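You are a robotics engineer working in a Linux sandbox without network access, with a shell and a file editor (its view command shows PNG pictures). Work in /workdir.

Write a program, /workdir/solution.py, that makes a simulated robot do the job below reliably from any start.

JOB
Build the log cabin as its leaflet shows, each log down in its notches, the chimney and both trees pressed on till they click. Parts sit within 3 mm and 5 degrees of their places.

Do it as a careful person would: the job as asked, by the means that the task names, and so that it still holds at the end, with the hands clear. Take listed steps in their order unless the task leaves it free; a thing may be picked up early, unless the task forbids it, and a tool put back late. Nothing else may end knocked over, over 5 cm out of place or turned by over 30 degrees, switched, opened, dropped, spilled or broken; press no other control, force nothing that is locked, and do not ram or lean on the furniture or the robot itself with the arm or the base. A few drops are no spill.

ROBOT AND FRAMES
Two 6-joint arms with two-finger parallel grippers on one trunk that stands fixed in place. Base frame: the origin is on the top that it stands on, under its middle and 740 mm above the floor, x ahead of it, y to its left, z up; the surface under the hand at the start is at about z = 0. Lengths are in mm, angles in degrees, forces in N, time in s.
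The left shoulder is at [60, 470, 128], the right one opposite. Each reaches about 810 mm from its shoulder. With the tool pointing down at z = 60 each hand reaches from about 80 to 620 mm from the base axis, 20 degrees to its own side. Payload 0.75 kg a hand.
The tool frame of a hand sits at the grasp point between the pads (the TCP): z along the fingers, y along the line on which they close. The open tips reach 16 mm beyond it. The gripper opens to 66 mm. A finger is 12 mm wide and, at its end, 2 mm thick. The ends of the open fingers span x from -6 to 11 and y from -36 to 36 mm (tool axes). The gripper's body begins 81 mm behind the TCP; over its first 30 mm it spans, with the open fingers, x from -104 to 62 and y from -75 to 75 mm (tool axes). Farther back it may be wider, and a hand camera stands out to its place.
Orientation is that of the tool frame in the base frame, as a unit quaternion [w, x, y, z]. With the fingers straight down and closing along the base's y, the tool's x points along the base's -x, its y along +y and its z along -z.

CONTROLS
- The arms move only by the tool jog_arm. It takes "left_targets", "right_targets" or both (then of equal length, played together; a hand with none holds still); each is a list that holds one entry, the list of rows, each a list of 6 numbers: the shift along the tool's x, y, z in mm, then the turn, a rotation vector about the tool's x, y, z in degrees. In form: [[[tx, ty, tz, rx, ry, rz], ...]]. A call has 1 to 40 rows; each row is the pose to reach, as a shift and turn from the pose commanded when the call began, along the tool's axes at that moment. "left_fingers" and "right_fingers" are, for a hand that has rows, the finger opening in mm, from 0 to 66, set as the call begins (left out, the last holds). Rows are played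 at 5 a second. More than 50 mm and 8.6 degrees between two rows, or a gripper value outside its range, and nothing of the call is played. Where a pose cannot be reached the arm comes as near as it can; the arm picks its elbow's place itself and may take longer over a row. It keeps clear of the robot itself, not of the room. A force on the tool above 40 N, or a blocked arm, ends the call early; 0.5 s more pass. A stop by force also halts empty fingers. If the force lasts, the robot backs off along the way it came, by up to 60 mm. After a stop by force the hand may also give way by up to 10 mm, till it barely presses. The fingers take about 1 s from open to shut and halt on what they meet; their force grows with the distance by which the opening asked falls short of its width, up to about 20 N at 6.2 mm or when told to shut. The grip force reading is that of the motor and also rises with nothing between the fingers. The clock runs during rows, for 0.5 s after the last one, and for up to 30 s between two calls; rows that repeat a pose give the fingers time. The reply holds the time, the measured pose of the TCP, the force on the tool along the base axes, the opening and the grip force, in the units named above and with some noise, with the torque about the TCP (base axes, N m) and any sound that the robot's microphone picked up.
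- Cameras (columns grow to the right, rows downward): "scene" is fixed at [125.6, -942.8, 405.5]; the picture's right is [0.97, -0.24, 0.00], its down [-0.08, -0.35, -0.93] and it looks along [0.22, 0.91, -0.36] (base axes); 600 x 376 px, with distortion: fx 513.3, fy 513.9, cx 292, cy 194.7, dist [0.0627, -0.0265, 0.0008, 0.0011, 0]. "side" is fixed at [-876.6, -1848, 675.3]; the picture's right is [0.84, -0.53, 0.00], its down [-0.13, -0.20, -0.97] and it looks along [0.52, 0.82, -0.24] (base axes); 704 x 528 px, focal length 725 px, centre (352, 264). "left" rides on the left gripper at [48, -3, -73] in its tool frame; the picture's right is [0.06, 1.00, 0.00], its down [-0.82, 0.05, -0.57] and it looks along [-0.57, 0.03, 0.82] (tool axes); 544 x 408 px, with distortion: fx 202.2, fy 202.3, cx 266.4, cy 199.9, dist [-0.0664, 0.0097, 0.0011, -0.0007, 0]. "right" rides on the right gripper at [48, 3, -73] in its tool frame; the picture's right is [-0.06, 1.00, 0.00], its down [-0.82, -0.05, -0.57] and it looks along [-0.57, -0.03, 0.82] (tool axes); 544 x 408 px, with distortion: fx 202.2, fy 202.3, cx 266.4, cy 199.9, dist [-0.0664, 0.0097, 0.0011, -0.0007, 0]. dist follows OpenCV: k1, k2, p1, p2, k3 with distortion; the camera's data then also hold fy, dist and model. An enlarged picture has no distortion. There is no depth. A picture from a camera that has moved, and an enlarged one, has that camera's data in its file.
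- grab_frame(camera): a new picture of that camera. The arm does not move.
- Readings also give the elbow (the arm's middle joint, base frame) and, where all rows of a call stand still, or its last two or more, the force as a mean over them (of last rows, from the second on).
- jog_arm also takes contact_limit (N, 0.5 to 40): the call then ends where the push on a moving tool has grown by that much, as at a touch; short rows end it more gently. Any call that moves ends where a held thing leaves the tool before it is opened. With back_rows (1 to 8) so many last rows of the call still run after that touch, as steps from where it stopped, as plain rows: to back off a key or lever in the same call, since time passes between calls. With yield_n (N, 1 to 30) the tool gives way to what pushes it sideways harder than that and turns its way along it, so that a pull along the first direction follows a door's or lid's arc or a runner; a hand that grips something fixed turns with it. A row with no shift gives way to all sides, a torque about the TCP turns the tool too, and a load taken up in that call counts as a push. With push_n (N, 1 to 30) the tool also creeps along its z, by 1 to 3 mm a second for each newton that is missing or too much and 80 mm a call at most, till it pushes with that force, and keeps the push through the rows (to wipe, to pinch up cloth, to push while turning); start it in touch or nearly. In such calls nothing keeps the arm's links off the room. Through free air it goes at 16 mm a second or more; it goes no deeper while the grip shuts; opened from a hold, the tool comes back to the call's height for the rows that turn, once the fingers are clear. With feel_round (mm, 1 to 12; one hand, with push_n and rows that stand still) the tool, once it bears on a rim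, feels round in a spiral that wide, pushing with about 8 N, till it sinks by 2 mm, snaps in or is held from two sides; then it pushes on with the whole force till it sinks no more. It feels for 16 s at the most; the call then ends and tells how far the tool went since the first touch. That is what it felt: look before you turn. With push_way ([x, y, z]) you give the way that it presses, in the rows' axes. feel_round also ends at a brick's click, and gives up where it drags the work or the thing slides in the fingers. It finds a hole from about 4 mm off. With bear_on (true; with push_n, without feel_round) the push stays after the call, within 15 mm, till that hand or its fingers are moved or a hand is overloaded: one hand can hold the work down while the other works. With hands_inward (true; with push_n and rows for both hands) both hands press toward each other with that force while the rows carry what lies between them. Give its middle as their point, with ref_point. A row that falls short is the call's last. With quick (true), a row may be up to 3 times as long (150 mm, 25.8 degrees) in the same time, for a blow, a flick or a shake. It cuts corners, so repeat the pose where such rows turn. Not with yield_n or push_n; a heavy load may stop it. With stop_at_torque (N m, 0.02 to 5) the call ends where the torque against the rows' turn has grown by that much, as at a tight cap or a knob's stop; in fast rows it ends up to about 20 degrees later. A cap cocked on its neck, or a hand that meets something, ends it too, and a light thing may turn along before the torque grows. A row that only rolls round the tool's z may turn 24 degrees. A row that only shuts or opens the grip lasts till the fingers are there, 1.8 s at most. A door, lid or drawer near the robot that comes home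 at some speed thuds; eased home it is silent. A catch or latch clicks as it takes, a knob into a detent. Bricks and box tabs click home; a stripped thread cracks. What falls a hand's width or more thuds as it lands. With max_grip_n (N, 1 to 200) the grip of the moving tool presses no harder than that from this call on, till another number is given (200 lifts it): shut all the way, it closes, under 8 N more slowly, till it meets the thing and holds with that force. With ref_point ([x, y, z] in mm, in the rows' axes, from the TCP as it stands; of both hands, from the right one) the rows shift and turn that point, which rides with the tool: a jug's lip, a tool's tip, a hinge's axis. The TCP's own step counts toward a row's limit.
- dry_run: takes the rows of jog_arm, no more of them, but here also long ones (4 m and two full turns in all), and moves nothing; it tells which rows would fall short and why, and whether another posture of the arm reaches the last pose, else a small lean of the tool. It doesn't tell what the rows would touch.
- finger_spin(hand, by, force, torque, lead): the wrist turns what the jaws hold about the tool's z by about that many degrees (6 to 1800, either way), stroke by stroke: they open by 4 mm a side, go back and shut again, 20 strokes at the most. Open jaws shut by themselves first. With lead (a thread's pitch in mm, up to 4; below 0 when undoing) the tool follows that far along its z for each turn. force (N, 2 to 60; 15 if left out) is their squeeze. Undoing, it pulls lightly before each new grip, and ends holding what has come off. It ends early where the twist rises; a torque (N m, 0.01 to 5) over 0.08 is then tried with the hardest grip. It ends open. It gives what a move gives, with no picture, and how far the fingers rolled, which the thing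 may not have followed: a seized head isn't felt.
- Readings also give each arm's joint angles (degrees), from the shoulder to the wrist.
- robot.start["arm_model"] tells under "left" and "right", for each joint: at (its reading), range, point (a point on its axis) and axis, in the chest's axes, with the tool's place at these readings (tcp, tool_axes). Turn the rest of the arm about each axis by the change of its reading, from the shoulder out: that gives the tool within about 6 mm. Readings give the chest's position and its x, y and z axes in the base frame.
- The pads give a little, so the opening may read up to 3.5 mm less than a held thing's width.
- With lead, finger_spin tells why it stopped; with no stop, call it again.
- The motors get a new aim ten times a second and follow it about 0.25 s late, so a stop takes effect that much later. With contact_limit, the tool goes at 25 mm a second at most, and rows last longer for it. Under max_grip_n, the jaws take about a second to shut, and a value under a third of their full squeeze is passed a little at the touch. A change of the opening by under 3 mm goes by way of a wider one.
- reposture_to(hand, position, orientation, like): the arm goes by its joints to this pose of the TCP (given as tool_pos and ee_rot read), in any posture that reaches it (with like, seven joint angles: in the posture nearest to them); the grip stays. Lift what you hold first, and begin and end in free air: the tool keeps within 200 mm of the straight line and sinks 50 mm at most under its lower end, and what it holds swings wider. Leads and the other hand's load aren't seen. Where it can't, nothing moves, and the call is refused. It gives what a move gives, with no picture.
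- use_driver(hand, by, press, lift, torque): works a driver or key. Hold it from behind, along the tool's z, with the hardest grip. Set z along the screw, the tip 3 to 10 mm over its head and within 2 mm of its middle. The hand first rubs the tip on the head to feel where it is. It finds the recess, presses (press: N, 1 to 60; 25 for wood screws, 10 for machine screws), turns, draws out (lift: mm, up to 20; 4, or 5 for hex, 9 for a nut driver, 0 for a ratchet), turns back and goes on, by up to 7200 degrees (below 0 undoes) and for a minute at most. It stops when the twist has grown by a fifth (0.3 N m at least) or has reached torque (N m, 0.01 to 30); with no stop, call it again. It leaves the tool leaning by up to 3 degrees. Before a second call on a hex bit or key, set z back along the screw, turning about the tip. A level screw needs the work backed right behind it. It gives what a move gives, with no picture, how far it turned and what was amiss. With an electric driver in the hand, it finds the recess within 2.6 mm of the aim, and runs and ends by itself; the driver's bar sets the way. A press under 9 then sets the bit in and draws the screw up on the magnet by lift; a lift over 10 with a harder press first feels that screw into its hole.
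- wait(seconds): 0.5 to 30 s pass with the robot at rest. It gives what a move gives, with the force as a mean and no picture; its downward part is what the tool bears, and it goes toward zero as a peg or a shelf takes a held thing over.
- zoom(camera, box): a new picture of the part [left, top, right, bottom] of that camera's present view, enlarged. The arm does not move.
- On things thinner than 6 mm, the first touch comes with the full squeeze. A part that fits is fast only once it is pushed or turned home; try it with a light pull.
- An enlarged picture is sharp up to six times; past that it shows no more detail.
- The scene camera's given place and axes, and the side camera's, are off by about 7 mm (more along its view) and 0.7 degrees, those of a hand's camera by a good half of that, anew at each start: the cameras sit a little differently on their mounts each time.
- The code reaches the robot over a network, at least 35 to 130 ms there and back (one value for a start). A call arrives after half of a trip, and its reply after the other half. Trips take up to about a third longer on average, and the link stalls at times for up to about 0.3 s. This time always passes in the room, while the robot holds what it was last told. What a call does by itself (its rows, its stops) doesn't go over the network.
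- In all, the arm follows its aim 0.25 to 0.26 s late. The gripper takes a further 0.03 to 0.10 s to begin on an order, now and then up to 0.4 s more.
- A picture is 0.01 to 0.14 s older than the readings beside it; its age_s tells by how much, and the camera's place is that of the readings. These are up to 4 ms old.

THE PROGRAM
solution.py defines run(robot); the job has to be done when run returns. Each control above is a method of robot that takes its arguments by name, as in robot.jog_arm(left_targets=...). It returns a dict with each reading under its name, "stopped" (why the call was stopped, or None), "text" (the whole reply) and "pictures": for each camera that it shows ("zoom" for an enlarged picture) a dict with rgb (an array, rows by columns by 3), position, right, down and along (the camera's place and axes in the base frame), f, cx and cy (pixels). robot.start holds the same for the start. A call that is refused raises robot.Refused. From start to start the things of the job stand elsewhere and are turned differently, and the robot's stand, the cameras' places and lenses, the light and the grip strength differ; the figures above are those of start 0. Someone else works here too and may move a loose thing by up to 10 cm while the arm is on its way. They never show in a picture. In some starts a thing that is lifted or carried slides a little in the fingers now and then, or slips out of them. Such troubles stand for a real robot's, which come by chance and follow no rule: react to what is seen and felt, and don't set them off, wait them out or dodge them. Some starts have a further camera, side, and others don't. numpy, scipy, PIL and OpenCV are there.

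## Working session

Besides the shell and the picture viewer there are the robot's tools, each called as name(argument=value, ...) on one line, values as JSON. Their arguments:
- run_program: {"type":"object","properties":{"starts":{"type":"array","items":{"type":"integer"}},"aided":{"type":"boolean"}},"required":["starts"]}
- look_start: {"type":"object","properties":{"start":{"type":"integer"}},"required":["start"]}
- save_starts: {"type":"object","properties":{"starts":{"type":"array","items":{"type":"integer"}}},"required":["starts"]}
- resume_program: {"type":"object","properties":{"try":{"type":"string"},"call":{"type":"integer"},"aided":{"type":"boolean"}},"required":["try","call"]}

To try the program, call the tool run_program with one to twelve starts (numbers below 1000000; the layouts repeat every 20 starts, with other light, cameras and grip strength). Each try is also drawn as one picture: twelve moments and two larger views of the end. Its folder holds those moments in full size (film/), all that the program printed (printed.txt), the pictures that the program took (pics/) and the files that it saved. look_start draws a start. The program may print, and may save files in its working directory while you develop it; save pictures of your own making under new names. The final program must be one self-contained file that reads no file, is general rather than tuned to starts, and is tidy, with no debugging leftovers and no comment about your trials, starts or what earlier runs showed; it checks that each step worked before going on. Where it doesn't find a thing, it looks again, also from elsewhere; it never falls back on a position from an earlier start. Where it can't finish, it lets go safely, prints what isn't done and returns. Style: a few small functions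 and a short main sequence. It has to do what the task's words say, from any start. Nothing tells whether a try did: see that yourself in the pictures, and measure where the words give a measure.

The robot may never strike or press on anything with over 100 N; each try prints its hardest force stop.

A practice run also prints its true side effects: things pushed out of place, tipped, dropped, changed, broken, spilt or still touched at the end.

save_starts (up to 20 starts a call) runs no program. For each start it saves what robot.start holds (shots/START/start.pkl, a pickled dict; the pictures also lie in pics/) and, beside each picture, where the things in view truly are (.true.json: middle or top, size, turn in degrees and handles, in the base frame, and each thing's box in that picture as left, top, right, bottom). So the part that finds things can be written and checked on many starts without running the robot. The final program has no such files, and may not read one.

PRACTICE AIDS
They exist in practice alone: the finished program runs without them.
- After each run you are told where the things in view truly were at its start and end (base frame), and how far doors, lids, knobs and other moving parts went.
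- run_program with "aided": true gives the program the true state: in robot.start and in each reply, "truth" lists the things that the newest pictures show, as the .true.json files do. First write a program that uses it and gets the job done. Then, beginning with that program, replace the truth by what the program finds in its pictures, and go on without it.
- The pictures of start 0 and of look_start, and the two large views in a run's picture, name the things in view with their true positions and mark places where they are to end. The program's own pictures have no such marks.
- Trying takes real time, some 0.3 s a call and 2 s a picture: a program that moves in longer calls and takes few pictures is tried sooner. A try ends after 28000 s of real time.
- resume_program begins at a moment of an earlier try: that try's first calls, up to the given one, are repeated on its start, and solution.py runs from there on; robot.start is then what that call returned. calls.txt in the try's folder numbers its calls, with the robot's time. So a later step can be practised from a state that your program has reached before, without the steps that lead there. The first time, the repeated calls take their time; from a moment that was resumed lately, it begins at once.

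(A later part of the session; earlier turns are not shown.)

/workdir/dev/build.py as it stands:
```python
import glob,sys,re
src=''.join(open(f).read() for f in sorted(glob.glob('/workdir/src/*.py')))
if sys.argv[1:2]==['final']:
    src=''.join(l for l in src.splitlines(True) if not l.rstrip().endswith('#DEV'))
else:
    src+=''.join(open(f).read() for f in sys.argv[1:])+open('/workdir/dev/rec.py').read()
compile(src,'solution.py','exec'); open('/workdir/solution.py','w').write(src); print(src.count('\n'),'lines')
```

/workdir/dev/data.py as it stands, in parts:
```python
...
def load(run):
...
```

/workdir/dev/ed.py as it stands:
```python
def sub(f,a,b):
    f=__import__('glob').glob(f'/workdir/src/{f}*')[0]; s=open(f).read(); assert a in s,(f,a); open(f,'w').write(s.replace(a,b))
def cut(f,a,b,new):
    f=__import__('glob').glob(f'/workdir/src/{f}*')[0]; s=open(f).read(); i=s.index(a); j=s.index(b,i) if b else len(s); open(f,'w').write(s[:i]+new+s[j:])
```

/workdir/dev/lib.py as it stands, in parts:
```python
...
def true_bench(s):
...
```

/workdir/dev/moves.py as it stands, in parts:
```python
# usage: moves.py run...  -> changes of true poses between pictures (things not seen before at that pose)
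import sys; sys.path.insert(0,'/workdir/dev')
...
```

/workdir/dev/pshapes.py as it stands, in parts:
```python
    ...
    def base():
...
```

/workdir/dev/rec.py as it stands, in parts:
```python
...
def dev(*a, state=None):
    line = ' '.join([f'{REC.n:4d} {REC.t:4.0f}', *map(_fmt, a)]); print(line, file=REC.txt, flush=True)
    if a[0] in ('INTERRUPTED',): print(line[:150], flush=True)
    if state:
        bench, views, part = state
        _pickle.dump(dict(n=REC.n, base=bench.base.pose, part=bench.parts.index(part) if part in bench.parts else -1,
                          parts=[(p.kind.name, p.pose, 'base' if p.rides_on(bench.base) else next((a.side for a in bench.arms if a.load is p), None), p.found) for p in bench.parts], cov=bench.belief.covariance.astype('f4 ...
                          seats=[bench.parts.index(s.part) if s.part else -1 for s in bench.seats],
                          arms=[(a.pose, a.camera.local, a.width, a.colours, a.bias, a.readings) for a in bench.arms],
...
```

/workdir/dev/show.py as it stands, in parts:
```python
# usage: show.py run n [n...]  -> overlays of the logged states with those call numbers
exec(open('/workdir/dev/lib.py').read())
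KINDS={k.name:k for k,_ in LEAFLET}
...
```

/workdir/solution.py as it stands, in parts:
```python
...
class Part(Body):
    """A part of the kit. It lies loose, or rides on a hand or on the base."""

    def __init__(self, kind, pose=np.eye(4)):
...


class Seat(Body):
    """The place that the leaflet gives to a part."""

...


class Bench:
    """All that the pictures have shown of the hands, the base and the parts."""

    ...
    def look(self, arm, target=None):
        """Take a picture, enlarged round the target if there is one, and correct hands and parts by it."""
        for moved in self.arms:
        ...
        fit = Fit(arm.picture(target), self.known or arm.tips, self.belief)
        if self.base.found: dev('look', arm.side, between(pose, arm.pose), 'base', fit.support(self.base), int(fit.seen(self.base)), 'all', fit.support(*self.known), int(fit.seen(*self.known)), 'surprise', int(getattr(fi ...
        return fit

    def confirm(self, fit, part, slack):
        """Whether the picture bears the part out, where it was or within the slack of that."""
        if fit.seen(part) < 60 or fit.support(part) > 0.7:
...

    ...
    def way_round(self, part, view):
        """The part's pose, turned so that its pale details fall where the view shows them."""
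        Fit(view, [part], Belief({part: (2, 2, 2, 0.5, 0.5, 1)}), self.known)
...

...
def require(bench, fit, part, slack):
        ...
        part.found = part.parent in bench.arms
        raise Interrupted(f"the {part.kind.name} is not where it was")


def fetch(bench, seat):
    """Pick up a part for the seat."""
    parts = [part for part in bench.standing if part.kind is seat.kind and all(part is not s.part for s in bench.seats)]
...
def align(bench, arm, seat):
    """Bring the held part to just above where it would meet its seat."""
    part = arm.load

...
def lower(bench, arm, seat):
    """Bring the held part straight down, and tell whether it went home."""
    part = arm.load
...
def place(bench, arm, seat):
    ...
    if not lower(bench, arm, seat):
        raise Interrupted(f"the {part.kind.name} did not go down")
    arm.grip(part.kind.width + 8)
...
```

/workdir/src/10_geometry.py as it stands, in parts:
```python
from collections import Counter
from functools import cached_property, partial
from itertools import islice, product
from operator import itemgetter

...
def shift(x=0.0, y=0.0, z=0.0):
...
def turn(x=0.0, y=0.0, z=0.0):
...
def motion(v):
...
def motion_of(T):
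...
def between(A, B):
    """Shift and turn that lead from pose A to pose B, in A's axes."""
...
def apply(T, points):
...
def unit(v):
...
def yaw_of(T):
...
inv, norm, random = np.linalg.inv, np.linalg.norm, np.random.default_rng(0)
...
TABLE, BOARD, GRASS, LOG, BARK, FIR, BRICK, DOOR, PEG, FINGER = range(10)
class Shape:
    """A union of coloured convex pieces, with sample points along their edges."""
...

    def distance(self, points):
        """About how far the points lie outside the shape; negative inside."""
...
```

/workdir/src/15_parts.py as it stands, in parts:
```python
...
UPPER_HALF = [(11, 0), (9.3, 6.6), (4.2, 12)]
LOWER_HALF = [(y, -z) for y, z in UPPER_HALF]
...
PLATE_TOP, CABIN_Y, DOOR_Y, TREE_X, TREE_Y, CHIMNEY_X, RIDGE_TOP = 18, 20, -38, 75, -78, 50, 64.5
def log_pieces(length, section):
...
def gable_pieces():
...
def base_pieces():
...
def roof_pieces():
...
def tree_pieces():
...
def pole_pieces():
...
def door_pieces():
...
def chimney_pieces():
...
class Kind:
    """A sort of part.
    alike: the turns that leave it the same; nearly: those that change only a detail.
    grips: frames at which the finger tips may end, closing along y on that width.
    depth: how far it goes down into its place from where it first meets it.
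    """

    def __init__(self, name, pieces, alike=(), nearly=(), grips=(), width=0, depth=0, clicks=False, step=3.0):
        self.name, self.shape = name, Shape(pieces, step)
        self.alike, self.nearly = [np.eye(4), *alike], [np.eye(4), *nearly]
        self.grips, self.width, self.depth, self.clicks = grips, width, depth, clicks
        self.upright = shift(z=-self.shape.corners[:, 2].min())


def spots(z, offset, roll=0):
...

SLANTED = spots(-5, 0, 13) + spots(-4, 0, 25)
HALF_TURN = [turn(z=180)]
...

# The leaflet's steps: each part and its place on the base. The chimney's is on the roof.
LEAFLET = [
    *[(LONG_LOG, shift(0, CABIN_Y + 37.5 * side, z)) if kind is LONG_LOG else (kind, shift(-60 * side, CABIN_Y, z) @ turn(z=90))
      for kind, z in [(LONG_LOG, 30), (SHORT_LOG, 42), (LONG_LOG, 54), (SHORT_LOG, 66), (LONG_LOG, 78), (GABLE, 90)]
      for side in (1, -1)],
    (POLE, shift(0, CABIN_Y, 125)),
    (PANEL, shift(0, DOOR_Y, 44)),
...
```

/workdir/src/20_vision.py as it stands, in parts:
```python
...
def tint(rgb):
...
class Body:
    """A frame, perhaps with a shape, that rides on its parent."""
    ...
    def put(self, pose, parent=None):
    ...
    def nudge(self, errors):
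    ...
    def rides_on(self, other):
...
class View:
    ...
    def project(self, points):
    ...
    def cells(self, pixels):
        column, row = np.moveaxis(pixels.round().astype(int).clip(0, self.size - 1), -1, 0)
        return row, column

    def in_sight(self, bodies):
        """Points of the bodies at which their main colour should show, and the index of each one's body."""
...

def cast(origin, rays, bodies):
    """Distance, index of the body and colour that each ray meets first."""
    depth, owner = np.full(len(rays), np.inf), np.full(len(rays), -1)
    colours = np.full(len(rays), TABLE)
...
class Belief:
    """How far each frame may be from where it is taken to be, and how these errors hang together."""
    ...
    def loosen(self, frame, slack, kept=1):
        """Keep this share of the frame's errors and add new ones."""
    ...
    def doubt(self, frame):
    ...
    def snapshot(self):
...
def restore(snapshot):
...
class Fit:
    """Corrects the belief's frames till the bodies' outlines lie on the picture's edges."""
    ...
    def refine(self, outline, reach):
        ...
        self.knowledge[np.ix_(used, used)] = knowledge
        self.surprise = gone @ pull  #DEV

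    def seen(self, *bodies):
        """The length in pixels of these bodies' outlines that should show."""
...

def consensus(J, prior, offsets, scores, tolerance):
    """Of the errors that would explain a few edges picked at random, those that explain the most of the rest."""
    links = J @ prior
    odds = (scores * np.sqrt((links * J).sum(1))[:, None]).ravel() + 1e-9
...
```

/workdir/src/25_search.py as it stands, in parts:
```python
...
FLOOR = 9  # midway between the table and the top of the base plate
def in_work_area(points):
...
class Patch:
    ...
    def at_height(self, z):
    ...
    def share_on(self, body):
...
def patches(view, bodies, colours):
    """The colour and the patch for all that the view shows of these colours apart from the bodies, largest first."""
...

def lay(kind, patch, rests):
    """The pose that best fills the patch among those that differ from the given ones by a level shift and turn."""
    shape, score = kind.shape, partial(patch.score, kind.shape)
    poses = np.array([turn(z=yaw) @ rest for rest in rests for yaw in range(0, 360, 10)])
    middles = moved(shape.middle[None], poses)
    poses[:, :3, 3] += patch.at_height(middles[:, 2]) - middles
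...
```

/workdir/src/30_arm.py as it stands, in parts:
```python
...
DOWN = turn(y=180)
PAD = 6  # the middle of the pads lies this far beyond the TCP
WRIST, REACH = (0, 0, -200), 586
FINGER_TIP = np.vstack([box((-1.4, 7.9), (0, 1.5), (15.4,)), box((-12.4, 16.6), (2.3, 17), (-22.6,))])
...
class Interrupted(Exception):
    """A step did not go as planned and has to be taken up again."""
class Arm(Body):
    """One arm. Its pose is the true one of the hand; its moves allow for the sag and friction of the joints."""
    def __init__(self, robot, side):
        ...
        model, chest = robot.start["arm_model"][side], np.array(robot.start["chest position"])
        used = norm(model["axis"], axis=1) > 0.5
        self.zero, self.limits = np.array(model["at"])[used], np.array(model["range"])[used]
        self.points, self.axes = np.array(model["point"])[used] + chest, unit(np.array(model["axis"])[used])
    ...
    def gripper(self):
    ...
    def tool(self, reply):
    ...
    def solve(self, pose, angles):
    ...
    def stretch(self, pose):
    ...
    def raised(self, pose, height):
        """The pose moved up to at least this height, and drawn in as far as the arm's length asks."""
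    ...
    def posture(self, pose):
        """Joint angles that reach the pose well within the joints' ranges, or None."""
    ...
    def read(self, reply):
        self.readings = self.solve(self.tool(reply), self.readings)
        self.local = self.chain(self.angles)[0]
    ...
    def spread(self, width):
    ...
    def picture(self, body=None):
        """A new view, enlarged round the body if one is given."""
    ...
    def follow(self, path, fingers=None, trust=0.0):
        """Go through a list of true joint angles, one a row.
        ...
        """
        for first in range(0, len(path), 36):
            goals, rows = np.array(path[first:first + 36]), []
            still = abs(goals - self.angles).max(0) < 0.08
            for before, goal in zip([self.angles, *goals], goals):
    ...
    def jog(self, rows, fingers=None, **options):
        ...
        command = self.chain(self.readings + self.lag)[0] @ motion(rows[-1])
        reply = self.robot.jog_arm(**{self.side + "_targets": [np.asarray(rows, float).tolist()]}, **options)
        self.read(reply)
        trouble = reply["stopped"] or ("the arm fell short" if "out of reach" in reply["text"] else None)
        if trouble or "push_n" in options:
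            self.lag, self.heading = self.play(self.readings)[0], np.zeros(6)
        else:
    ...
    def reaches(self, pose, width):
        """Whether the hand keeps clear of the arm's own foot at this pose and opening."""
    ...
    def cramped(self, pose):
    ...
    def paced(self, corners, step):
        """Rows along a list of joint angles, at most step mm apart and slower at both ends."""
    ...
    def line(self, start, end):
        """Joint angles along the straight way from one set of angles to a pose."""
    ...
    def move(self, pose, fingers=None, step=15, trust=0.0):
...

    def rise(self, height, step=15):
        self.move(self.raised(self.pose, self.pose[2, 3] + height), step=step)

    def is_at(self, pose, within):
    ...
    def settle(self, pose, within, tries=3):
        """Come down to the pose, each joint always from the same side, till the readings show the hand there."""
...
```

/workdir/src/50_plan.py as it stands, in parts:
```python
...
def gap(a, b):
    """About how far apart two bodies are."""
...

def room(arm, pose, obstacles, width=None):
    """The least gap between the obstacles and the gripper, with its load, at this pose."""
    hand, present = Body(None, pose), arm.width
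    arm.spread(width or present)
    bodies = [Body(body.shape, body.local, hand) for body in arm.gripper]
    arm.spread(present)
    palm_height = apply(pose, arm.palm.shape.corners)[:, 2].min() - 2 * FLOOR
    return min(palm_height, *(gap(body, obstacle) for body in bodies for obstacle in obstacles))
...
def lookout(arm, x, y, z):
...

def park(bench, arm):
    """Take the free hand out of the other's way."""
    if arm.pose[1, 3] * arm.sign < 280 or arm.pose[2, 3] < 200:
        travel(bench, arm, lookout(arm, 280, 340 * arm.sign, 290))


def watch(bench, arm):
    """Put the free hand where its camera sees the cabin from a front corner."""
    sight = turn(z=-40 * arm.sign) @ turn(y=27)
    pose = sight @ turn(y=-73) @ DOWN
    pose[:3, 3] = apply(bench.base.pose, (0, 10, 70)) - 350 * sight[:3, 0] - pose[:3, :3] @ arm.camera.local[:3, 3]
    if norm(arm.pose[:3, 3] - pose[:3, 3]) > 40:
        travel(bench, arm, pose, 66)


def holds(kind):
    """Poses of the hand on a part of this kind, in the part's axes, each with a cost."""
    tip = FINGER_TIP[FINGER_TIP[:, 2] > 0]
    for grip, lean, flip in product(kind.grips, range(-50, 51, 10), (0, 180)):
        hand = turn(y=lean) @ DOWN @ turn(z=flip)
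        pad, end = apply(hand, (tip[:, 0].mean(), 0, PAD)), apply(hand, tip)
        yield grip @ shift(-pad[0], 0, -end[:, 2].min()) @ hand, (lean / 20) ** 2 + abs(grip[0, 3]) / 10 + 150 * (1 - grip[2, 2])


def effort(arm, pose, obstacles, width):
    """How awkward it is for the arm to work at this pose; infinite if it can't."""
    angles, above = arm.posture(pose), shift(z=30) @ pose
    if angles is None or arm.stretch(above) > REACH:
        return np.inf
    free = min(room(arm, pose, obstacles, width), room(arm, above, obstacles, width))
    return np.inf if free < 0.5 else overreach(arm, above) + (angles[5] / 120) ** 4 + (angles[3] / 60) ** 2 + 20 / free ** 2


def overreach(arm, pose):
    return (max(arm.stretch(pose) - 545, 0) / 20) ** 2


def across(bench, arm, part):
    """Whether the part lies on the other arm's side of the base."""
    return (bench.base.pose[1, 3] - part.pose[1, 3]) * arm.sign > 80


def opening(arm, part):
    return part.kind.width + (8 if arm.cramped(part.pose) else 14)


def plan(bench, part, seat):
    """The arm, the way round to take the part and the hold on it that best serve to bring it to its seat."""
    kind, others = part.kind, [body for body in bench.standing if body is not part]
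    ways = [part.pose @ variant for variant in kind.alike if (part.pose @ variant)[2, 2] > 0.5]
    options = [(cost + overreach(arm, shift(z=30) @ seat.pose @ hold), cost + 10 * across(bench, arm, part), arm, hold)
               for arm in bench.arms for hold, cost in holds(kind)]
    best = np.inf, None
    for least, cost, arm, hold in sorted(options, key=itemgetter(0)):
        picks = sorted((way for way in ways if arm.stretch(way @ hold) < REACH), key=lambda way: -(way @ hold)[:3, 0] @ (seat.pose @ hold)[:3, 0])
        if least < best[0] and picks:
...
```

View /tmp/m.png

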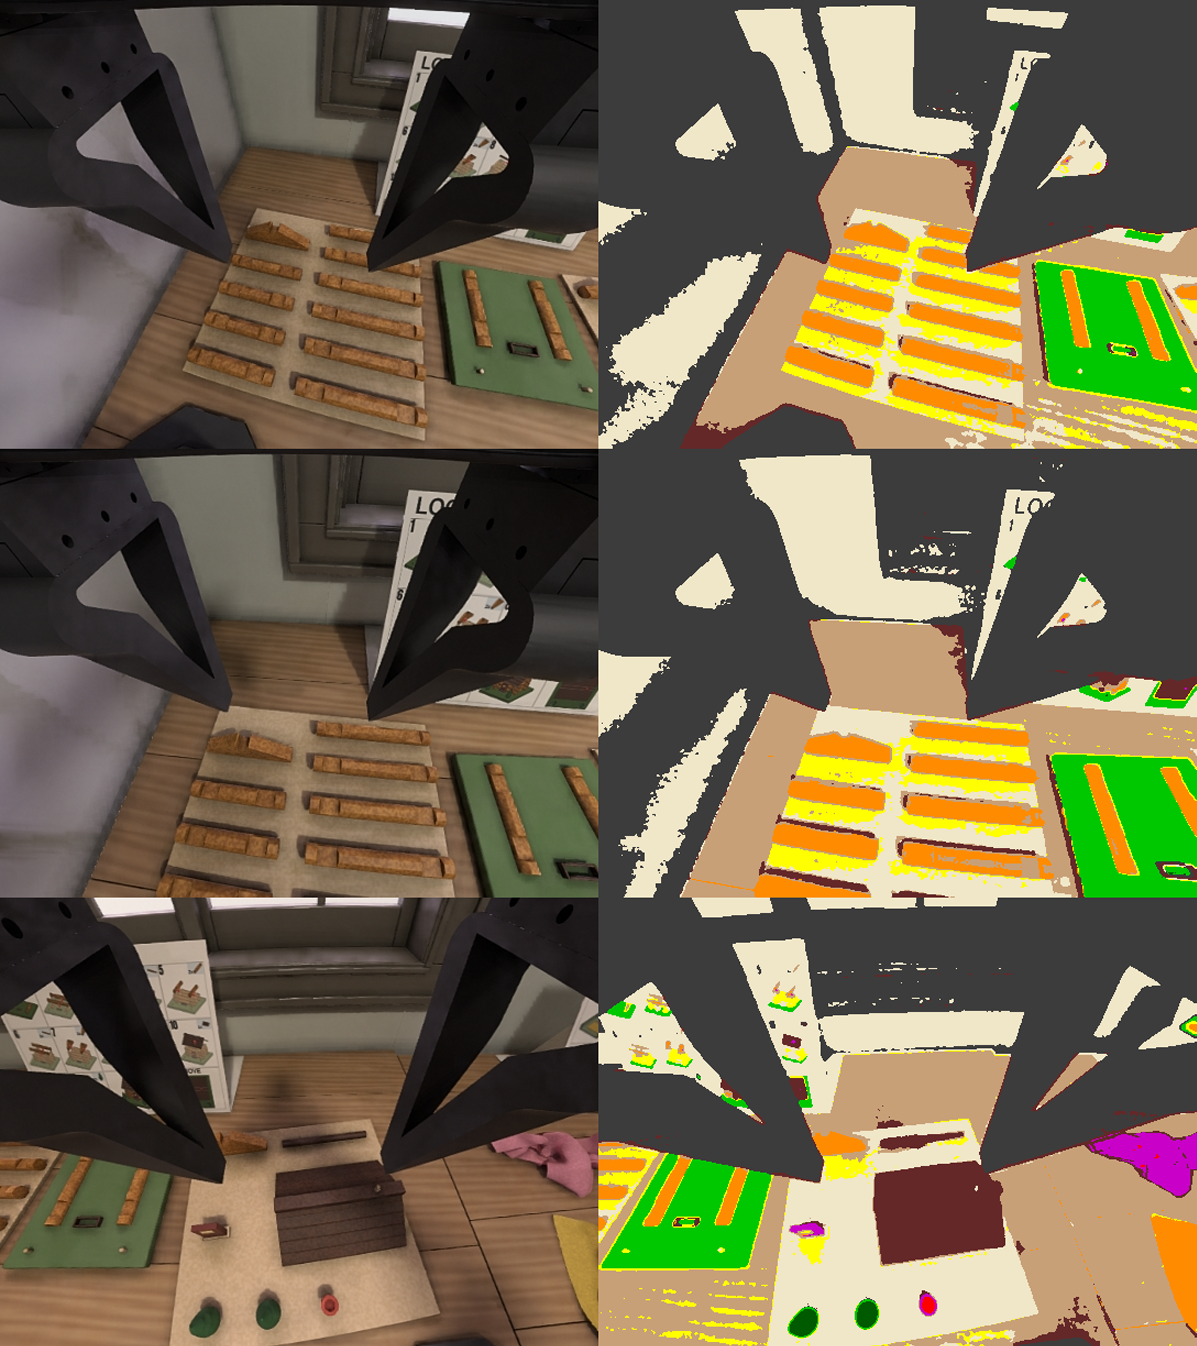

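```bash
cd /workdir && python3 dev/moves.py 013_start0:18:45; cat > /tmp/e.py <<'E'
exec(open('/workdir/dev/ed.py').read())
# ---- kit
sub('15','''    grips: frames at which the finger tips may end, closing along y on that width.
    depth: how far it goes down into its place from where it first meets it.
    """

    def __init__(self, name, pieces, alike=(), nearly=(), grips=(), width=0, depth=0, clicks=False, step=3.0):
        self.name, self.shape = name, Shape(pieces, step)
''','''    grips: frames at which the finger tips may end, closing along y on that width.
    depth: how far it goes down into its place from where it first meets it.
    falls: the turns about x at which it can lie, other than upright.
    """

    def __init__(self, name, pieces, alike=(), nearly=(), grips=(), width=0, depth=0, falls=(), clicks=False):
        self.name, self.shape = name, Shape(pieces, 3 if np.ptp(pieces[0][1]) > 60 else 2)
''')
sub('15','''        self.upright = shift(z=-self.shape.corners[:, 2].min())
''','''        self.rests = [shift(z=-self.shape.heights(turn(x=a)).min()) @ turn(x=a) for a in (0, *falls)]
''')
cut('15','SLANTED =','# The leaflet','''SLANTED = spots(-5, 0, 13) + spots(-4, 0, 25) + spots(-3.5, 0, 48)
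HALF_TURN = [turn(z=180)]
FLIPS = [turn(z=180), turn(x=180), turn(y=180)]
SPINS = [turn(z=a) for a in range(15, 360, 15)]
OVAL = UPPER_HALF + LOWER_HALF
BASE = Kind("base", base_pieces(), nearly=SPINS[5::6])
LONG_LOG = Kind("long log", log_pieces(170, OVAL), FLIPS, grips=spots(-6, 31) + SLANTED, width=22, depth=6, falls=[90])
SHORT_LOG = Kind("short log", log_pieces(125, OVAL), FLIPS, grips=spots(-6, 12) + SLANTED, width=22, depth=6, falls=[90])
GABLE = Kind("gable", gable_pieces(), HALF_TURN, grips=spots(4, 15), width=22, depth=6, falls=[90])
POLE = Kind("ridge pole", pole_pieces(), FLIPS, grips=spots(-4.5, 20), width=14, depth=14)
ROOF = Kind("roof", roof_pieces(), nearly=HALF_TURN, grips=spots(52, 20), width=17.5, depth=8)
PANEL = Kind("door", door_pieces(), nearly=FLIPS, grips=[shift(0, y, 6) @ turn(z=90) for y in (0, 6, -6)],
             width=34, depth=8, falls=[90])
CHIMNEY = Kind("chimney", chimney_pieces(), SPINS, grips=[shift(z=12) @ spin for spin in SPINS[:12]],
               width=20, depth=10, falls=[87], clicks=True)
TREE = Kind("tree", tree_pieces(), SPINS, grips=[shift(z=9) @ spin for spin in SPINS[:12]],
            width=30, depth=10, falls=[104], clicks=True)

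''')
sub('10','''    def distance(self, points):''','''    def heights(self, pose):
        return apply(pose, self.corners)[:, 2]

    def distance(self, points):''')
sub('10','from collections import Counter\n','from contextlib import suppress\n')
# ---- search
sub('25','''def lay(kind, patch, rests):
    """The pose that best fills the patch among those that differ from the given ones by a level shift and turn."""
    shape, score = kind.shape, partial(patch.score, kind.shape)
    poses = np.array([turn(z=yaw) @ rest for rest in rests for yaw in range(0, 360, 10)])
''','''def lay(shape, patch, rest):
    """The pose that best fills the patch among those that differ from the given one by a level shift and turn."""
    score = partial(patch.score, shape)
    poses = np.array([turn(z=yaw) @ rest for yaw in range(0, 360, 10)])
''')
# ---- arm
sub('30',"        used = norm(model[\"axis\"], axis=1) > 0.5\n","        self.used = used = norm(model[\"axis\"], axis=1) > 0.5\n")
sub('30',"self.readings = self.solve(self.tool(reply), self.readings)","self.readings = self.solve(self.tool(reply), np.array(reply[self.side + \"_joint angles\"])[self.used])")
sub('30','''        for first in range(0, len(path), 36):
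            goals, rows = np.array(path[first:first + 36]), []
''','''        for goals in np.array_split(path, 1 + len(path) // 28):
            rows = []
''')
sub('30','''        reply = self.robot.jog_arm(**{self.side + "_targets": [np.asarray(rows, float).tolist()]}, **options)
''','''        try:
            reply = self.robot.jog_arm(**{self.side + "_targets": [np.asarray(rows, float).tolist()]}, **options)
        except self.robot.Refused as refusal:
            raise Interrupted(refusal) from None
''')
sub('30','''    def rise(self, height, step=15):
        self.move(self.raised(self.pose, self.pose[2, 3] + height), step=step)
''','''    def backed_off(self, pose, height):
        """The pose this much higher, reached without sweeping the fingers sideways."""
        across = pose[:3, 1]
        way = [0, 0, 1] - across[2] * across
        return self.raised(shift(*way[:2] / way[2] * min(height, 25)) @ pose, pose[2, 3] + height)

    def rise(self, height):
        if self.load:
            return self.move(self.raised(self.pose, self.pose[2, 3] + height))
        first = self.line(self.angles, self.backed_off(self.pose, 24))
        self.follow(self.paced(first + self.line(first[-1], self.backed_off(self.pose, height)), 15))
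''')
E
python3 /tmp/e.py
cat > src/40_bench.py <<'E'


# ---------------------------------------------------------------- what is where

STEADY_BIAS, PASSING_BIAS = (1.2, 0.8, 0.8, 3, 2.5, 4), np.full(6, 0.25)  # degrees at each joint
MOUNT_SLACK = (4, 4, 5, 0.4, 0.4, 0.4)
DRIFT = np.array([0.15, 0.15, 0.1, 0.02, 0.02, 0.1])  # of a part, from one picture to the next
LEVEL = np.array([1, 1, 0, 0, 0, 1])


class Part(Body):
    """A part of the kit. It lies loose, or rides on a hand or on the base."""

    def __init__(self, kind, pose=np.eye(4)):
        super().__init__(kind.shape, pose)
        self.kind, self.found, self.quality = kind, False, 0


class Seat(Body):
    """The place that the leaflet gives to a part."""

    def __init__(self, kind, local, parent):
        super().__init__(kind.shape, local, parent)
        self.kind, self.part = kind, None


class Bench:
    """All that the pictures have shown of the hands, the base and the parts."""

    def __init__(self, robot):
        self.arms = left, right = Arm(robot, "left"), Arm(robot, "right")
        left.other, right.other = right, left
        self.base, self.parts = Part(BASE), [Part(kind) for kind, _ in LEAFLET]
        roof = next(part for part in self.parts if part.kind is ROOF)
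        self.seats = [Seat(kind, place, roof if kind is CHIMNEY else self.base) for kind, place in LEAFLET]
        self.belief = Belief({**dict.fromkeys(self.arms, np.r_[STEADY_BIAS, PASSING_BIAS]),
                              **dict.fromkeys([left.camera, right.camera], MOUNT_SLACK),
                              **dict.fromkeys([self.base] + self.parts, np.zeros(6))})
        for arm in self.arms:
            Fit(arm.view(robot.start["pictures"][arm.side]), arm.tips, self.belief)

    @property
    def known(self):
        return [part for part in [self.base] + self.parts if part.found and (self.base.found or not part.rides_on(self.base))]

    @property
    def standing(self):
        return [part for part in self.known if part.parent not in self.arms]

    @property
    def loose(self):
        return [part for part in self.standing if part not in [self.base] + [seat.part for seat in self.seats]]

    @property
    def missing(self):
        return [part for part in [self.base] + self.parts if not part.found]

    def look(self, arm, target=None):
        """Take a picture, enlarged round the target if there is one, and correct hands and parts by it."""
        for moved in self.arms:
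            kept = np.exp(-abs(moved.readings - moved.last_seen).max() / 50)
            self.belief.loosen(moved, np.kron([0, np.sqrt(1.005 - kept ** 2)], PASSING_BIAS), np.repeat([1, kept], 6))
            moved.nudge(moved.bias * [[0], [kept - 1]])
            moved.last_seen = moved.readings
        for part in self.known:
            self.belief.loosen(part, DRIFT * (LEVEL if part is self.base else 1))
        pose = arm.pose  #DEV
        fit = Fit(arm.picture(target), self.known or arm.tips, self.belief)
        if self.base.found: dev('look', arm.side, between(pose, arm.pose), 'base', fit.support(self.base), int(fit.seen(self.base)), 'all', fit.support(*self.known), int(fit.seen(*self.known)), 'surprise', int(getattr(fit, 'surprise', 0)), *[f'{b.kind.name}:{fit.support(b):.2f}' for b in self.known if fit.seen(b) > 60 and fit.support(b) < .6], state=(self, [fit.view], arm.load))  #DEV
        return fit

    def confirm(self, fit, part, slack):
        """Whether the picture bears the part out, where it was or within the slack of that."""
        if not fit.doubts(part, 0.7):
            return True
        before = self.belief.snapshot()
        self.belief.loosen(part, slack)
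        pose = part.pose  #DEV
        support = Fit(fit.view, [part], self.belief, self.known).support(part)
        dev('CONFIRM', part.kind.name, fit.support(part), int(fit.seen(part)), support, between(pose, part.pose))  #DEV
        if support > max(0.65, fit.support(part) + 0.12):
            return True
        restore(before)
        return fit.support(part) > 0.45

    def survey(self, arm):
        """Take a picture, forget the loose parts that it belies and take note of the missing ones that it shows."""
        fit = self.look(arm)
        for part in self.loose + [self.base] * self.base.found:
            part.found = not fit.doubts(part, 0.5)
        if not self.base.found:
            self.find_base(fit.view)
        colours = {part.shape.colour for part in self.missing if self.base.found}
        for colour, patch in patches(fit.view, self.known, colours):
            if patch.whole and in_work_area(patch.at_height(20)):
                self.recognise(arm, patch, colour)

    def judge(self, guesses, view, patch, slack):
        """Fit each guess to the view and give the one that best explains that and the patch."""
        for guess in guesses:
            fit = Fit(view, [guess], Belief({guess: slack}), self.known)
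            guess.quality = fit.support(guess) * min(patch.share_on(guess) + 0.05, 1)
            dev('  guess', guess.kind.name, guess.quality, fit.support(guess), int(fit.seen(guess)), patch.score(guess.shape, guess.pose[None])[0], guess.pose[:3, 3], yaw_of(guess.pose), guess.pose[2, 2])  #DEV
        return max(guesses, key=attrgetter("quality"))

    def find_base(self, view):
        for _, patch in islice(patches(view, self.known, [GRASS]), 1):
            pose = lay(BASE.shape, patch, BASE.rests[0])
            best = self.judge([Part(BASE, pose @ way) for way in BASE.nearly], view, patch, (10, 10, 10, 3, 3, 5))
            if best.quality > 0.75:
                self.admit(self.base, shift(*best.pose[:2, 3]) @ turn(z=yaw_of(best.pose)), view, (0, 0, 0))

    def recognise(self, arm, patch, colour):
        """Tell from an enlarged picture which part the patch is and how it lies."""
        kinds = dict.fromkeys(kind for kind, _ in LEAFLET if kind.shape.colour == colour)
        guesses = [Part(kind, lay(kind.shape, patch, shift(z=FLOOR) @ rest)) for kind in kinds for rest in kind.rests]
        guesses = [g for g in guesses if patch.score(g.shape, g.pose[None])[0] > -0.1 and patch.share_on(g) > 0.5]
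        if not guesses:
            return
        view = arm.picture(guesses[0])
        best = self.judge(guesses, view, patch, (6, 6, 8, 2, 2, 3))
        places = [part for part in self.missing + self.loose if part.kind is best.kind]
        part = min(places, key=lambda part: part.found * part.quality, default=best)
        if best.quality > max(0.6, part.found * part.quality) and places and all(gap(best, p) > -4 for p in self.known):
            pose, part.quality = way_round(best, view), best.quality
            laid_out = shift(*pose[:2, 3], FLOOR) @ turn(z=yaw_of(pose)) @ part.kind.rests[0]
            if pose[2, 2] > 0.99 and not part.pose[:3, 3].any():
                self.admit(part, laid_out, view, (2, 0.1, 0.1))
            else:
                self.admit(part, pose, view, (8, 3, 3))
            dev('FOUND', part.kind.name, part.quality, part.pose[:3, 3], yaw_of(part.pose), part.pose[2, 2], state=(self, [view], part))  #DEV

    def admit(self, part, pose, view, slack):
        part.put(pose)
        part.found = True
        self.belief.loosen(part, (150, 150, *slack, 45), 0)
        Fit(view, [part], self.belief, self.known, (16, 6, 0))


def way_round(part, view):
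    """The part's pose, turned so that its pale details fall where the view shows them."""
    ways = [Part(part.kind, part.pose @ variant) for variant in part.kind.nearly]
    details = [apply(way.pose, middle) for way in ways for colour, _, middle, _ in part.shape.pieces if colour == PEG]
    if not details:
        return part.pose
    shown, rays = tint(view.rgb[view.cells(view.project(details))])[:, 2], unit(details - view.eye)
    return min(ways, key=lambda way: abs(view.colours[cast(view.eye, rays, [way])[2], 2] - shown).sum()).pose
E
cat > /tmp/e.py <<'E'
exec(open('/workdir/dev/ed.py').read())
sub('10','from operator import itemgetter','from operator import attrgetter, itemgetter')
sub('20','''

def consensus(''','''
    def doubts(self, body, least):
        """Whether enough of the body should show to tell, and less than this share of it does."""
        return self.seen(body) > 60 and self.support(body) < least


def consensus(''')
cut('20','    def in_sight(','\n\ndef cast(','')
sub('20','''        return row, column

''','''        return row, column
''')
sub('50','apply(pose, arm.palm.shape.corners)[:, 2].min()','arm.palm.shape.heights(pose).min()')
cut('50','def park(','def holds(','''def park(bench, arm):
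    """Take the hand out of the other's way."""
    if arm.pose[1, 3] * arm.sign < 280 or arm.pose[2, 3] < 200:
        travel(bench, arm, lookout(arm, 280, 340 * arm.sign, 290))


def crowded(pose, other):
    """Whether two hands at these poses would be in each other's way."""
    axis = np.linspace((0, 0, 0), WRIST, 4)
    return norm(apply(pose, axis)[:, None] - apply(other, axis), axis=2).min() < 175


def watch(bench, arm, seat, work):
    """Put the free hand where its camera sees the seat past the other hand, which works at that pose."""
    hand, part = Body(None, work), Body(seat.shape, shift(z=seat.kind.depth) @ seat.pose)
    bodies = [part, *bench.standing, *(Body(body.shape, body.local, hand) for body in arm.other.gripper[:5])]
    options = []
    for azimuth, distance in product((40, 25, 55, 70, 85), (350, 300, 410)):
        sight = turn(z=-azimuth * arm.sign) @ turn(y=27)
        eye, pose = apply(bench.base.pose, (0, 10, 70)) - distance * sight[:3, 0], sight @ turn(y=-73) @ DOWN
        pose[:3, 3] = eye - pose[:3, :3] @ arm.camera.local[:3, 3]
        if arm.posture(pose) is not None and not crowded(pose, shift(z=30) @ work) and not arm.cramped(shift(*eye)):
            hidden = np.mean(cast(eye, unit(apply(part.pose, part.shape.core) - eye), bodies)[1] != 0)
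            options.append((4 * hidden + abs(azimuth - 40) / 15 + abs(distance - 350) / 50, pose))
    if not options:
        raise Interrupted("there is no place to watch from")
    pose = min(options, key=itemgetter(0))[1]
    if norm(arm.pose[:3, 3] - pose[:3, 3]) > 30:
        travel(bench, arm, pose, 66)


''')
cut('50','def holds(','','''def holds(kind):
    """Poses of the hand on a part of this kind, in the part's axes, each with a cost."""
    tip = FINGER_TIP[FINGER_TIP[:, 2] > 0]
    for grip, lean, flip in product(kind.grips, range(-50, 51, 10), (0, 180)):
        hand = turn(y=lean) @ DOWN @ turn(z=flip)
        pad, end = apply(hand, (tip[:, 0].mean(), 0, PAD)), apply(hand, tip)
        cost = (lean / 20) ** 2 + abs(grip[0, 3]) / 10 + 150 * (1 - grip[2, 2]) + 5 * abs(grip[1, 3]) * (kind is PANEL)
        yield grip @ shift(-pad[0], 0, -end[:, 2].min()) @ hand, cost


def effort(arm, pose, obstacles, width, floor=0):
    """How awkward it is for the arm to work at this pose; infinite if it can't."""
    angles, above = arm.posture(pose), shift(z=30) @ pose
    if angles is None or arm.stretch(above) > REACH - 2:
        return np.inf
    tips = arm.tips[0].shape.heights(pose).min() - abs(pose[2, 1]) * width / 2
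    free = min(tips - floor + 4, room(arm, pose, obstacles, width), room(arm, arm.backed_off(pose, 30), obstacles, width))
    return np.inf if free < 0.5 else overreach(arm, above) + (angles[5] / 120) ** 4 + (angles[3] / 60) ** 2 + 20 / free ** 2


def overreach(arm, pose):
    return (max(arm.stretch(pose) - 545, 0) / 20) ** 2


def opening(arm, part):
    return part.kind.width + (8 if arm.cramped(part.pose) or abs(part.pose[2, 2]) < 0.8 else 14)


def plan(bench, part, goal):
    """The cost, arm, way round and hold that best serve to bring the part to the goal in one go; else None."""
    kind, others = part.kind, [body for body in bench.standing if body is not part]
    ways, floor = [part.pose @ variant for variant in kind.alike], part.shape.heights(part.pose).min()
    options = [(cost + overreach(arm, shift(z=30) @ goal @ hold), cost, arm, hold)
               for arm in bench.arms for hold, cost in holds(kind)]
    best = (np.inf,)
    for least, cost, arm, hold in sorted(options, key=itemgetter(0)):
        picks = [way for way in ways if least < best[0] and (way @ hold)[2, 2] < -0.55 and arm.stretch(way @ hold) < REACH]
        cost += effort(arm, goal @ hold, others, kind.width + 8) if picks else np.inf
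        for way in picks[::1 + len(picks) // 9]:
            total = cost + effort(arm, way @ hold, others, opening(arm, part), floor) if cost < best[0] else np.inf
            if total < best[0] and arm.reaches(way @ hold, opening(arm, part)):
                best = total, arm, way, hold
    if len(best) > 1: dev('PLAN', kind.name, best[0], best[1].side, 'hold', best[3][:3, 3], 'z', (goal @ best[3])[:3, 2], 'x', (goal @ best[3])[:3, 0], best[1].posture(best[2] @ best[3]).round(), best[1].posture(goal @ best[3]).round())  #DEV
    return best if len(best) > 1 else None


def stopovers(bench, kind):
    """Poses just above the lawn in front of the cabin, where both hands can take a part anew."""
    turns = (0, 180, 90, -90) if kind.shape.radius < 64 and kind.width != 22 else (0,)
    return [bench.base.pose @ shift(0, -61, PLATE_TOP + 4) @ turn(z=yaw) @ kind.rests[0] for yaw in turns]


def choose(bench, seat):
    """A part for the seat and the plan to take it: straight there if that can be, else to a stopover."""
    beside = 3 * seat.pose[:2, 3] - 2 * bench.base.pose[:2, 3]
    parts = [part for part in bench.loose if part.kind is seat.kind and bench.base.found]
    for part in sorted(parts, key=lambda part: norm(part.pose[:2, 3] - beside) + 30 * gap(part, bench.base)):
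        for goals in [seat.pose], stopovers(bench, seat.kind):
            plans = list(filter(None, (plan(bench, part, goal) for goal in goals)))
            if plans:
                return part, *min(plans, key=itemgetter(0))[1:]
    raise Interrupted(f"no hand can take the {seat.kind.name} as it lies" if parts else f"no {seat.kind.name} is to be seen")
''')
E
python3 /tmp/e.py
cat > src/60_task.py <<'E'


# ---------------------------------------------------------------- the steps

GRIPPED = np.array([1.5, 0.5, 1.5, 3, 1.5, 0.7])  # how far a part may shift and turn as the fingers shut
SLID = np.array([4, 0.2, 3, 0.5, 4, 0.3])  # and how far on its way
NUDGED = np.array([5, 5, 4, 4, 4, 4])
LOOKOUTS = [(270, 130, 270), (305, 365, 300), (410, 340, 270), (400, 130, 270), (220, 230, 270), (340, 460, 300)]
ATTEMPTS = 7


def search(bench):
    """Look from one place after another, first where they last were, till the base and all parts are found."""
    places = [(bench.arms[int(y < 0)], x, y, 280) for x, y in (part.pose[:2, 3] for part in bench.missing) if x]
    places += [(arm, x, 35 + y * arm.sign, z)
               for arm, (x, y, z) in [*product(bench.arms, LOOKOUTS[:3]), *product(bench.arms[::-1], LOOKOUTS[3:])]]
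    for arm, *place in places:
        if bench.missing and not arm.load:
            with suppress(Interrupted):
                park(bench, arm.other)
                travel(bench, arm, lookout(arm, *place), 66)
                bench.survey(arm)


def lose(part):
    part.found = False
    raise Interrupted(f"the {part.kind.name} is not where it was")


def fetch(bench, seat):
    """Pick up a part for the seat."""
    part, arm, way, hold = choose(bench, seat)
    part.put(way)
    above = part.shape.heights(way).max() - (way @ hold)[2, 3] + 24
    if crowded(arm.backed_off(way @ hold, above), arm.other.pose) or arm.other.pose[2, 3] < 170:
        park(bench, arm.other)
    travel(bench, arm, arm.backed_off(way @ hold, above + 40), opening(arm, part))
    bench.belief.loosen(part, NUDGED * LEVEL / 3)
    for height, trust in (above, 1), (2, 0), (None, None):
        if bench.look(arm).doubts(part, 0.5):
            lose(part)
        if height:
            arm.move(arm.backed_off(part.pose @ hold, height), step=12, trust=trust)
    arm.settle(part.pose @ hold, 1.3)
    arm.grip(0)
    dev('GRIPPED', arm.width, between(part.pose @ hold, arm.pose))  #DEV
    if not -6 < arm.width - part.kind.width < 4:
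        arm.grip(opening(arm, part))
        lose(part)
    x, _, z, _, pitch, _ = motion_of(inv(arm.pose) @ part.pose @ hold)
    arm.origin = arm.pose, part.shape.heights(part.pose).min()
    arm.load, part.parent, part.local = part, arm, motion([x, 0, z, 0, pitch, 0]) @ inv(hold)
    bench.belief.loosen(part, GRIPPED, 0)
    arm.rise(25)
    return arm


def inspect(bench, arm, part, slack):
    """Measure the part and the cabin with both hands' cameras, and tell whether both bear the part out."""
    bench.belief.loosen(part, slack)
    before = part.local  #DEV
    borne_out = []
    for looker, target in [(arm.other, part), (arm, None)]:
        fit = bench.look(looker, target)
        if not bench.confirm(fit, bench.base, NUDGED * LEVEL):
            lose(bench.base)
        borne_out.append(bench.confirm(fit, part, 2 * SLID if arm.load else NUDGED))
    dev('inspect', between(before, part.local), 'doubt', bench.belief.doubt(part), borne_out)  #DEV
    return all(borne_out)


def align(bench, arm, seat):
    """Bring the held part to just above where it would meet its seat."""
    part = arm.load

    def over(height):
        return shift(z=part.kind.depth + height) @ seat.pose @ inv(part.local)

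    travel(bench, arm, arm.raised(over(25), 0))
    inspect(bench, arm, part, SLID)
    arm.move(over(7), trust=1)
    for within in np.linspace(0.8, 1.4, 5):
        inspect(bench, arm, part, SLID / 4)
        dev('OVER', between(over(3) @ part.local, part.pose))  #DEV
        if arm.is_at(over(3), within):
            return
        arm.settle(over(3), within - 0.1)


def lower(bench, arm, seat):
    """Bring the held part straight down, and tell whether it went home."""
    part = arm.load
    if part.kind.clicks:
        for force in (10, 18, 26):
            reply = arm.jog(np.zeros((10, 6)), push_n=force, feel_round=3, push_way=(-arm.pose[2, :3]).tolist())
            dev('PUSH', force, between(seat.pose, part.pose), reply['stopped'], [l for l in reply['text'].split('\n') if not l.startswith((arm.other.side, 'chest'))])  #DEV
            if 'click' in reply['text']: break
    else:
        arm.move(shift(z=seat.pose[2, 3] - part.pose[2, 3] - 2) @ arm.pose, step=5)
    inspect(bench, arm, part, SLID / 2)
    dev('DOWN', between(seat.pose, part.pose))  #DEV
    return part.pose[2, 3] - seat.pose[2, 3] < 2.5


def release(bench, arm):
    """Open the fingers and take them up clear of the part."""
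    part = arm.load
    arm.grip(part.kind.width + 8)
    part.put(part.pose)
    arm.load = None
    bench.belief.loosen(part, NUDGED / 3, 0)
    arm.rise(part.shape.heights(part.pose).max() - arm.pose[2, 3] + 40)


def place(bench, arm, seat):
    """Set the held part into its seat, let go and see that it sits there."""
    part = arm.load
    watch(bench, arm.other, seat, seat.pose @ inv(part.local))
    align(bench, arm, seat)
    if not lower(bench, arm, seat):
        raise Interrupted(f"the {part.kind.name} did not go down")
    release(bench, arm)
    part.put(part.pose, seat.parent)
    inspect(bench, arm, part, np.zeros(6))
    dev('PLACED', part.kind.name, between(seat.pose, part.pose))  #DEV
    seat.part = part


def set_down(bench, arm, pose, floor):
    """Put the held part down below this pose of the hand, on a floor of that height."""
    park(bench, arm.other)
    travel(bench, arm, arm.raised(pose, pose[2, 3] + floor + 20 - arm.load.shape.heights(pose @ arm.load.local).min()))
    bench.look(arm)
    arm.move(shift(z=floor - 1 - arm.load.shape.heights(arm.load.pose).min()) @ arm.pose, step=5)
    release(bench, arm)


def can_bring(bench, arm, goal):
    """Whether the hand can bring its part to the goal as it holds it."""
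    pose = goal @ inv(arm.load.local)
    return arm.posture(pose) is not None and room(arm, pose, bench.standing, loaded=False) > -1


def advance(bench, seat):
    """Bring a part into the seat, or else to a place from which it can be taken better."""
    arm = next((arm for arm in bench.arms if arm.load), None) or fetch(bench, seat)
    if can_bring(bench, arm, seat.pose):
        return place(bench, arm, seat)
    for goal in stopovers(bench, seat.kind):
        if can_bring(bench, arm, goal):
            return set_down(bench, arm, goal @ inv(arm.load.local), PLATE_TOP)
    set_down(bench, arm, *arm.origin)


def recover(bench):
    """Note what has left the fingers, and lift the hands off the work."""
    for arm in bench.arms:
        with suppress(Interrupted):
            if arm.pose[2, 3] < 190:
                arm.rise(40)
        if arm.load and arm.width < arm.load.kind.width / 2:
            arm.load.put(arm.load.pose)
            arm.load.found, arm.load = False, None


def fill(bench, seat):
    """Try till a part sits in the seat, and tell whether one does."""
    for _ in range(ATTEMPTS):
        try:
            advance(bench, seat)
        except Interrupted as reason:
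            dev('INTERRUPTED', reason)  #DEV
            recover(bench)
            search(bench)
        if seat.part:
            return True
    return False


def withdraw(bench):
    for arm in bench.arms:
        with suppress(Interrupted):
            if arm.load:
                set_down(bench, arm, *arm.origin)
            park(bench, arm)


def run(robot):
    bench = Bench(robot)
    search(bench)
    for seat in bench.seats:
        if not fill(bench, seat):
            break
    withdraw(bench)
    undone = [seat.kind.name for seat in bench.seats if not seat.part]
    print("Not done: " + ", ".join(undone) if undone else "The cabin is built.")
E
cat > /tmp/e.py <<'E'
exec(open('/workdir/dev/ed.py').read())
sub('50','''def room(arm, pose, obstacles, width=None):
    """The least gap between the obstacles and the gripper, with its load, at this pose."""
    hand, present = Body(None, pose), arm.width
    arm.spread(width or present)
    bodies = [Body(body.shape, body.local, hand) for body in arm.gripper]
    arm.spread(present)
''','''def ghost(arm, pose, width=None, loaded=False):
    """The bodies of the gripper as they would stand at this pose and opening."""
    hand, present = Body(None, pose), arm.width
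    arm.spread(width or present)
    bodies = [Body(body.shape, body.local, hand) for body in arm.gripper if loaded or body is not arm.load]
    arm.spread(present)
    return bodies


def room(arm, pose, obstacles, width=None, loaded=True):
    """The least gap between the obstacles and the gripper at this pose."""
    bodies = ghost(arm, pose, width, loaded)
''')
sub('50','''    hand, part = Body(None, work), Body(seat.shape, shift(z=seat.kind.depth) @ seat.pose)
    bodies = [part, *bench.standing, *(Body(body.shape, body.local, hand) for body in arm.other.gripper[:5])]
    options = []
''','''    part = Body(seat.shape, shift(z=seat.kind.depth) @ seat.pose)
    bodies, options = [part, *bench.standing, *ghost(arm.other, work)], []
''')
E
python3 /tmp/e.py
cat > dev/tplan.py <<'E'
exec(open('/workdir/dev/lib.py').read())
_dev=dev
def dev(*a,**k):
    if a[0]=='PLAN' and ('log' not in a[1] or 'all' in sys.argv): _dev(*a)
def travel(bench,arm,pose,f=None): print('   watch',arm.side,pose[:3,3]); arm.local=pose
for s in [int(x) for x in sys.argv[1:] if x.isdigit()]:
    b=true_bench(s); print('---',s,b.base.pose[:2,3],yaw_of(b.base.pose))
    b.seats[-3].parent=next(p for p in b.parts if p.kind is ROOF)
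    for a in b.arms: a.reaches=lambda pose,w,a=a: norm(pose[:2,3]-a.points[0,:2])>125+w/2
    for seat in b.seats:
        t=time.time()
        part,arm,way,hold=choose(b,seat)
        part.put(way,arm); watch(b,arm.other,seat,seat.pose@hold)
        if time.time()-t>1: print('slow',seat.kind.name,time.time()-t)
        part.put(seat.pose,b.base); seat.part=part
E
OMP_NUM_THREADS=1 python3 dev/tplan.py 0 && python3 dev/build.py
```

```text
013_start0
   24 long log [380 308  44 -86   0]
   25 long log [415 238  20 -85  66]
   41 long log [414 238  20 -85  63]
   42 long log [414 238  44 -85  63]
   43 long log [382  38  50 -97  63]
--- 0 [328.  45.] -96.00000000000001
   watch right [170.78 -98.03 213.41]
   watch right [139.73 -49.93 213.41]
   watch right [170.78 -98.03 213.41]
   watch right [ 213.23 -136.46  213.41]
   watch right [170.78 -98.03 213.41]
   watch right [ 129.83 -132.39  240.65]
   watch right [170.78 -98.03 213.41]
PLAN gable 0.45 left hold [3.25 .00 19.4] z [.00 -.00 -1] x [-.99 .10 -.00] [-3 12 112 -.00 56 -89] [51 25 78 .00 77 45]
PLAN gable 1.21 right hold [2.16 .00 20.5] z [.17 -.02 -.98] x [-.98 .10 -.17] [26 25 92 9 57 -54] [61 35 61 -9 80 69]
   watch left [173.27 186.1  214.74]
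PLAN ridge pole 4.00 right hold [.19 .00 12.8] z [.05 .50 -.87] x [-.09 -.86 -.50] [-5 13 119 40 50 -109] [56 30 69 17 55 -34]
PLAN door 8.82 right hold [-.00 -5.11 20.9] z [.34 -.04 -.94] x [.93 -.10 .34] [55 11 113 -24 51 -96] [73 45 54 -20 78 -97]
   watch left [132.31 220.46 241.98]
PLAN roof 3.55 right hold [.19 .00 69.3] z [.05 .50 -.87] x [-.09 -.86 -.50] [.00 -14 141 38 51 -100] [56 29 66 16 59 -33]
   watch left [173.27 186.1  214.74]
PLAN chimney 1.29 right hold [-.87 .50 29.2] z [.20 .28 -.94] x [-.55 -.76 -.34] [50 -26 157 -3 29 7] [59 24 68 -2 69 6]
   watch left [215.67 223.88 214.74]
PLAN tree 4.36 left hold [-.09 -.16 26.3] z [.40 -.29 -.87] x [-.70 .51 -.50] [74 49 55 -.00 46 .00] [68 5 128 -37 26 62]
   watch right [ 213.23 -136.46  213.41]
slow tree 3.673086166381836
PLAN tree 1.70 right hold [-.26 .97 26.2] z [.34 .05 -.94] x [-.93 -.15 -.34] [59 -10 145 -10 26 21] [75 26 91 -22 56 77]
   watch left [173.27 186.1  214.74]
slow tree 2.2250912189483643
1385 lines
```

```bash
cd /workdir && sed -i 's/SLANTED, width=22, depth=6, falls=\[90\])/SLANTED, width=22, depth=6, falls=[66, -66])/' src/15_parts.py && python3 dev/build.py; cat > dev/sum.py <<'E'
# compact summary of runs: usage sum.py 015 [keys]
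import sys,glob,re
keys=sys.argv[2:] or ['INTERRUPTED','STOP','SOUND','CONFIRM']
for d in sorted(glob.glob(f'/workdir/runs/{sys.argv[1]}*')):
    L=open(d+'/dev.txt').read().splitlines(); print('==',d.split('/')[-1],L[-1][:10],'placed',sum('PLACED' in l for l in L))
    for l in L:
        if any(k in l for k in keys): print(l[:170])
E
```

```text
1385 lines
```

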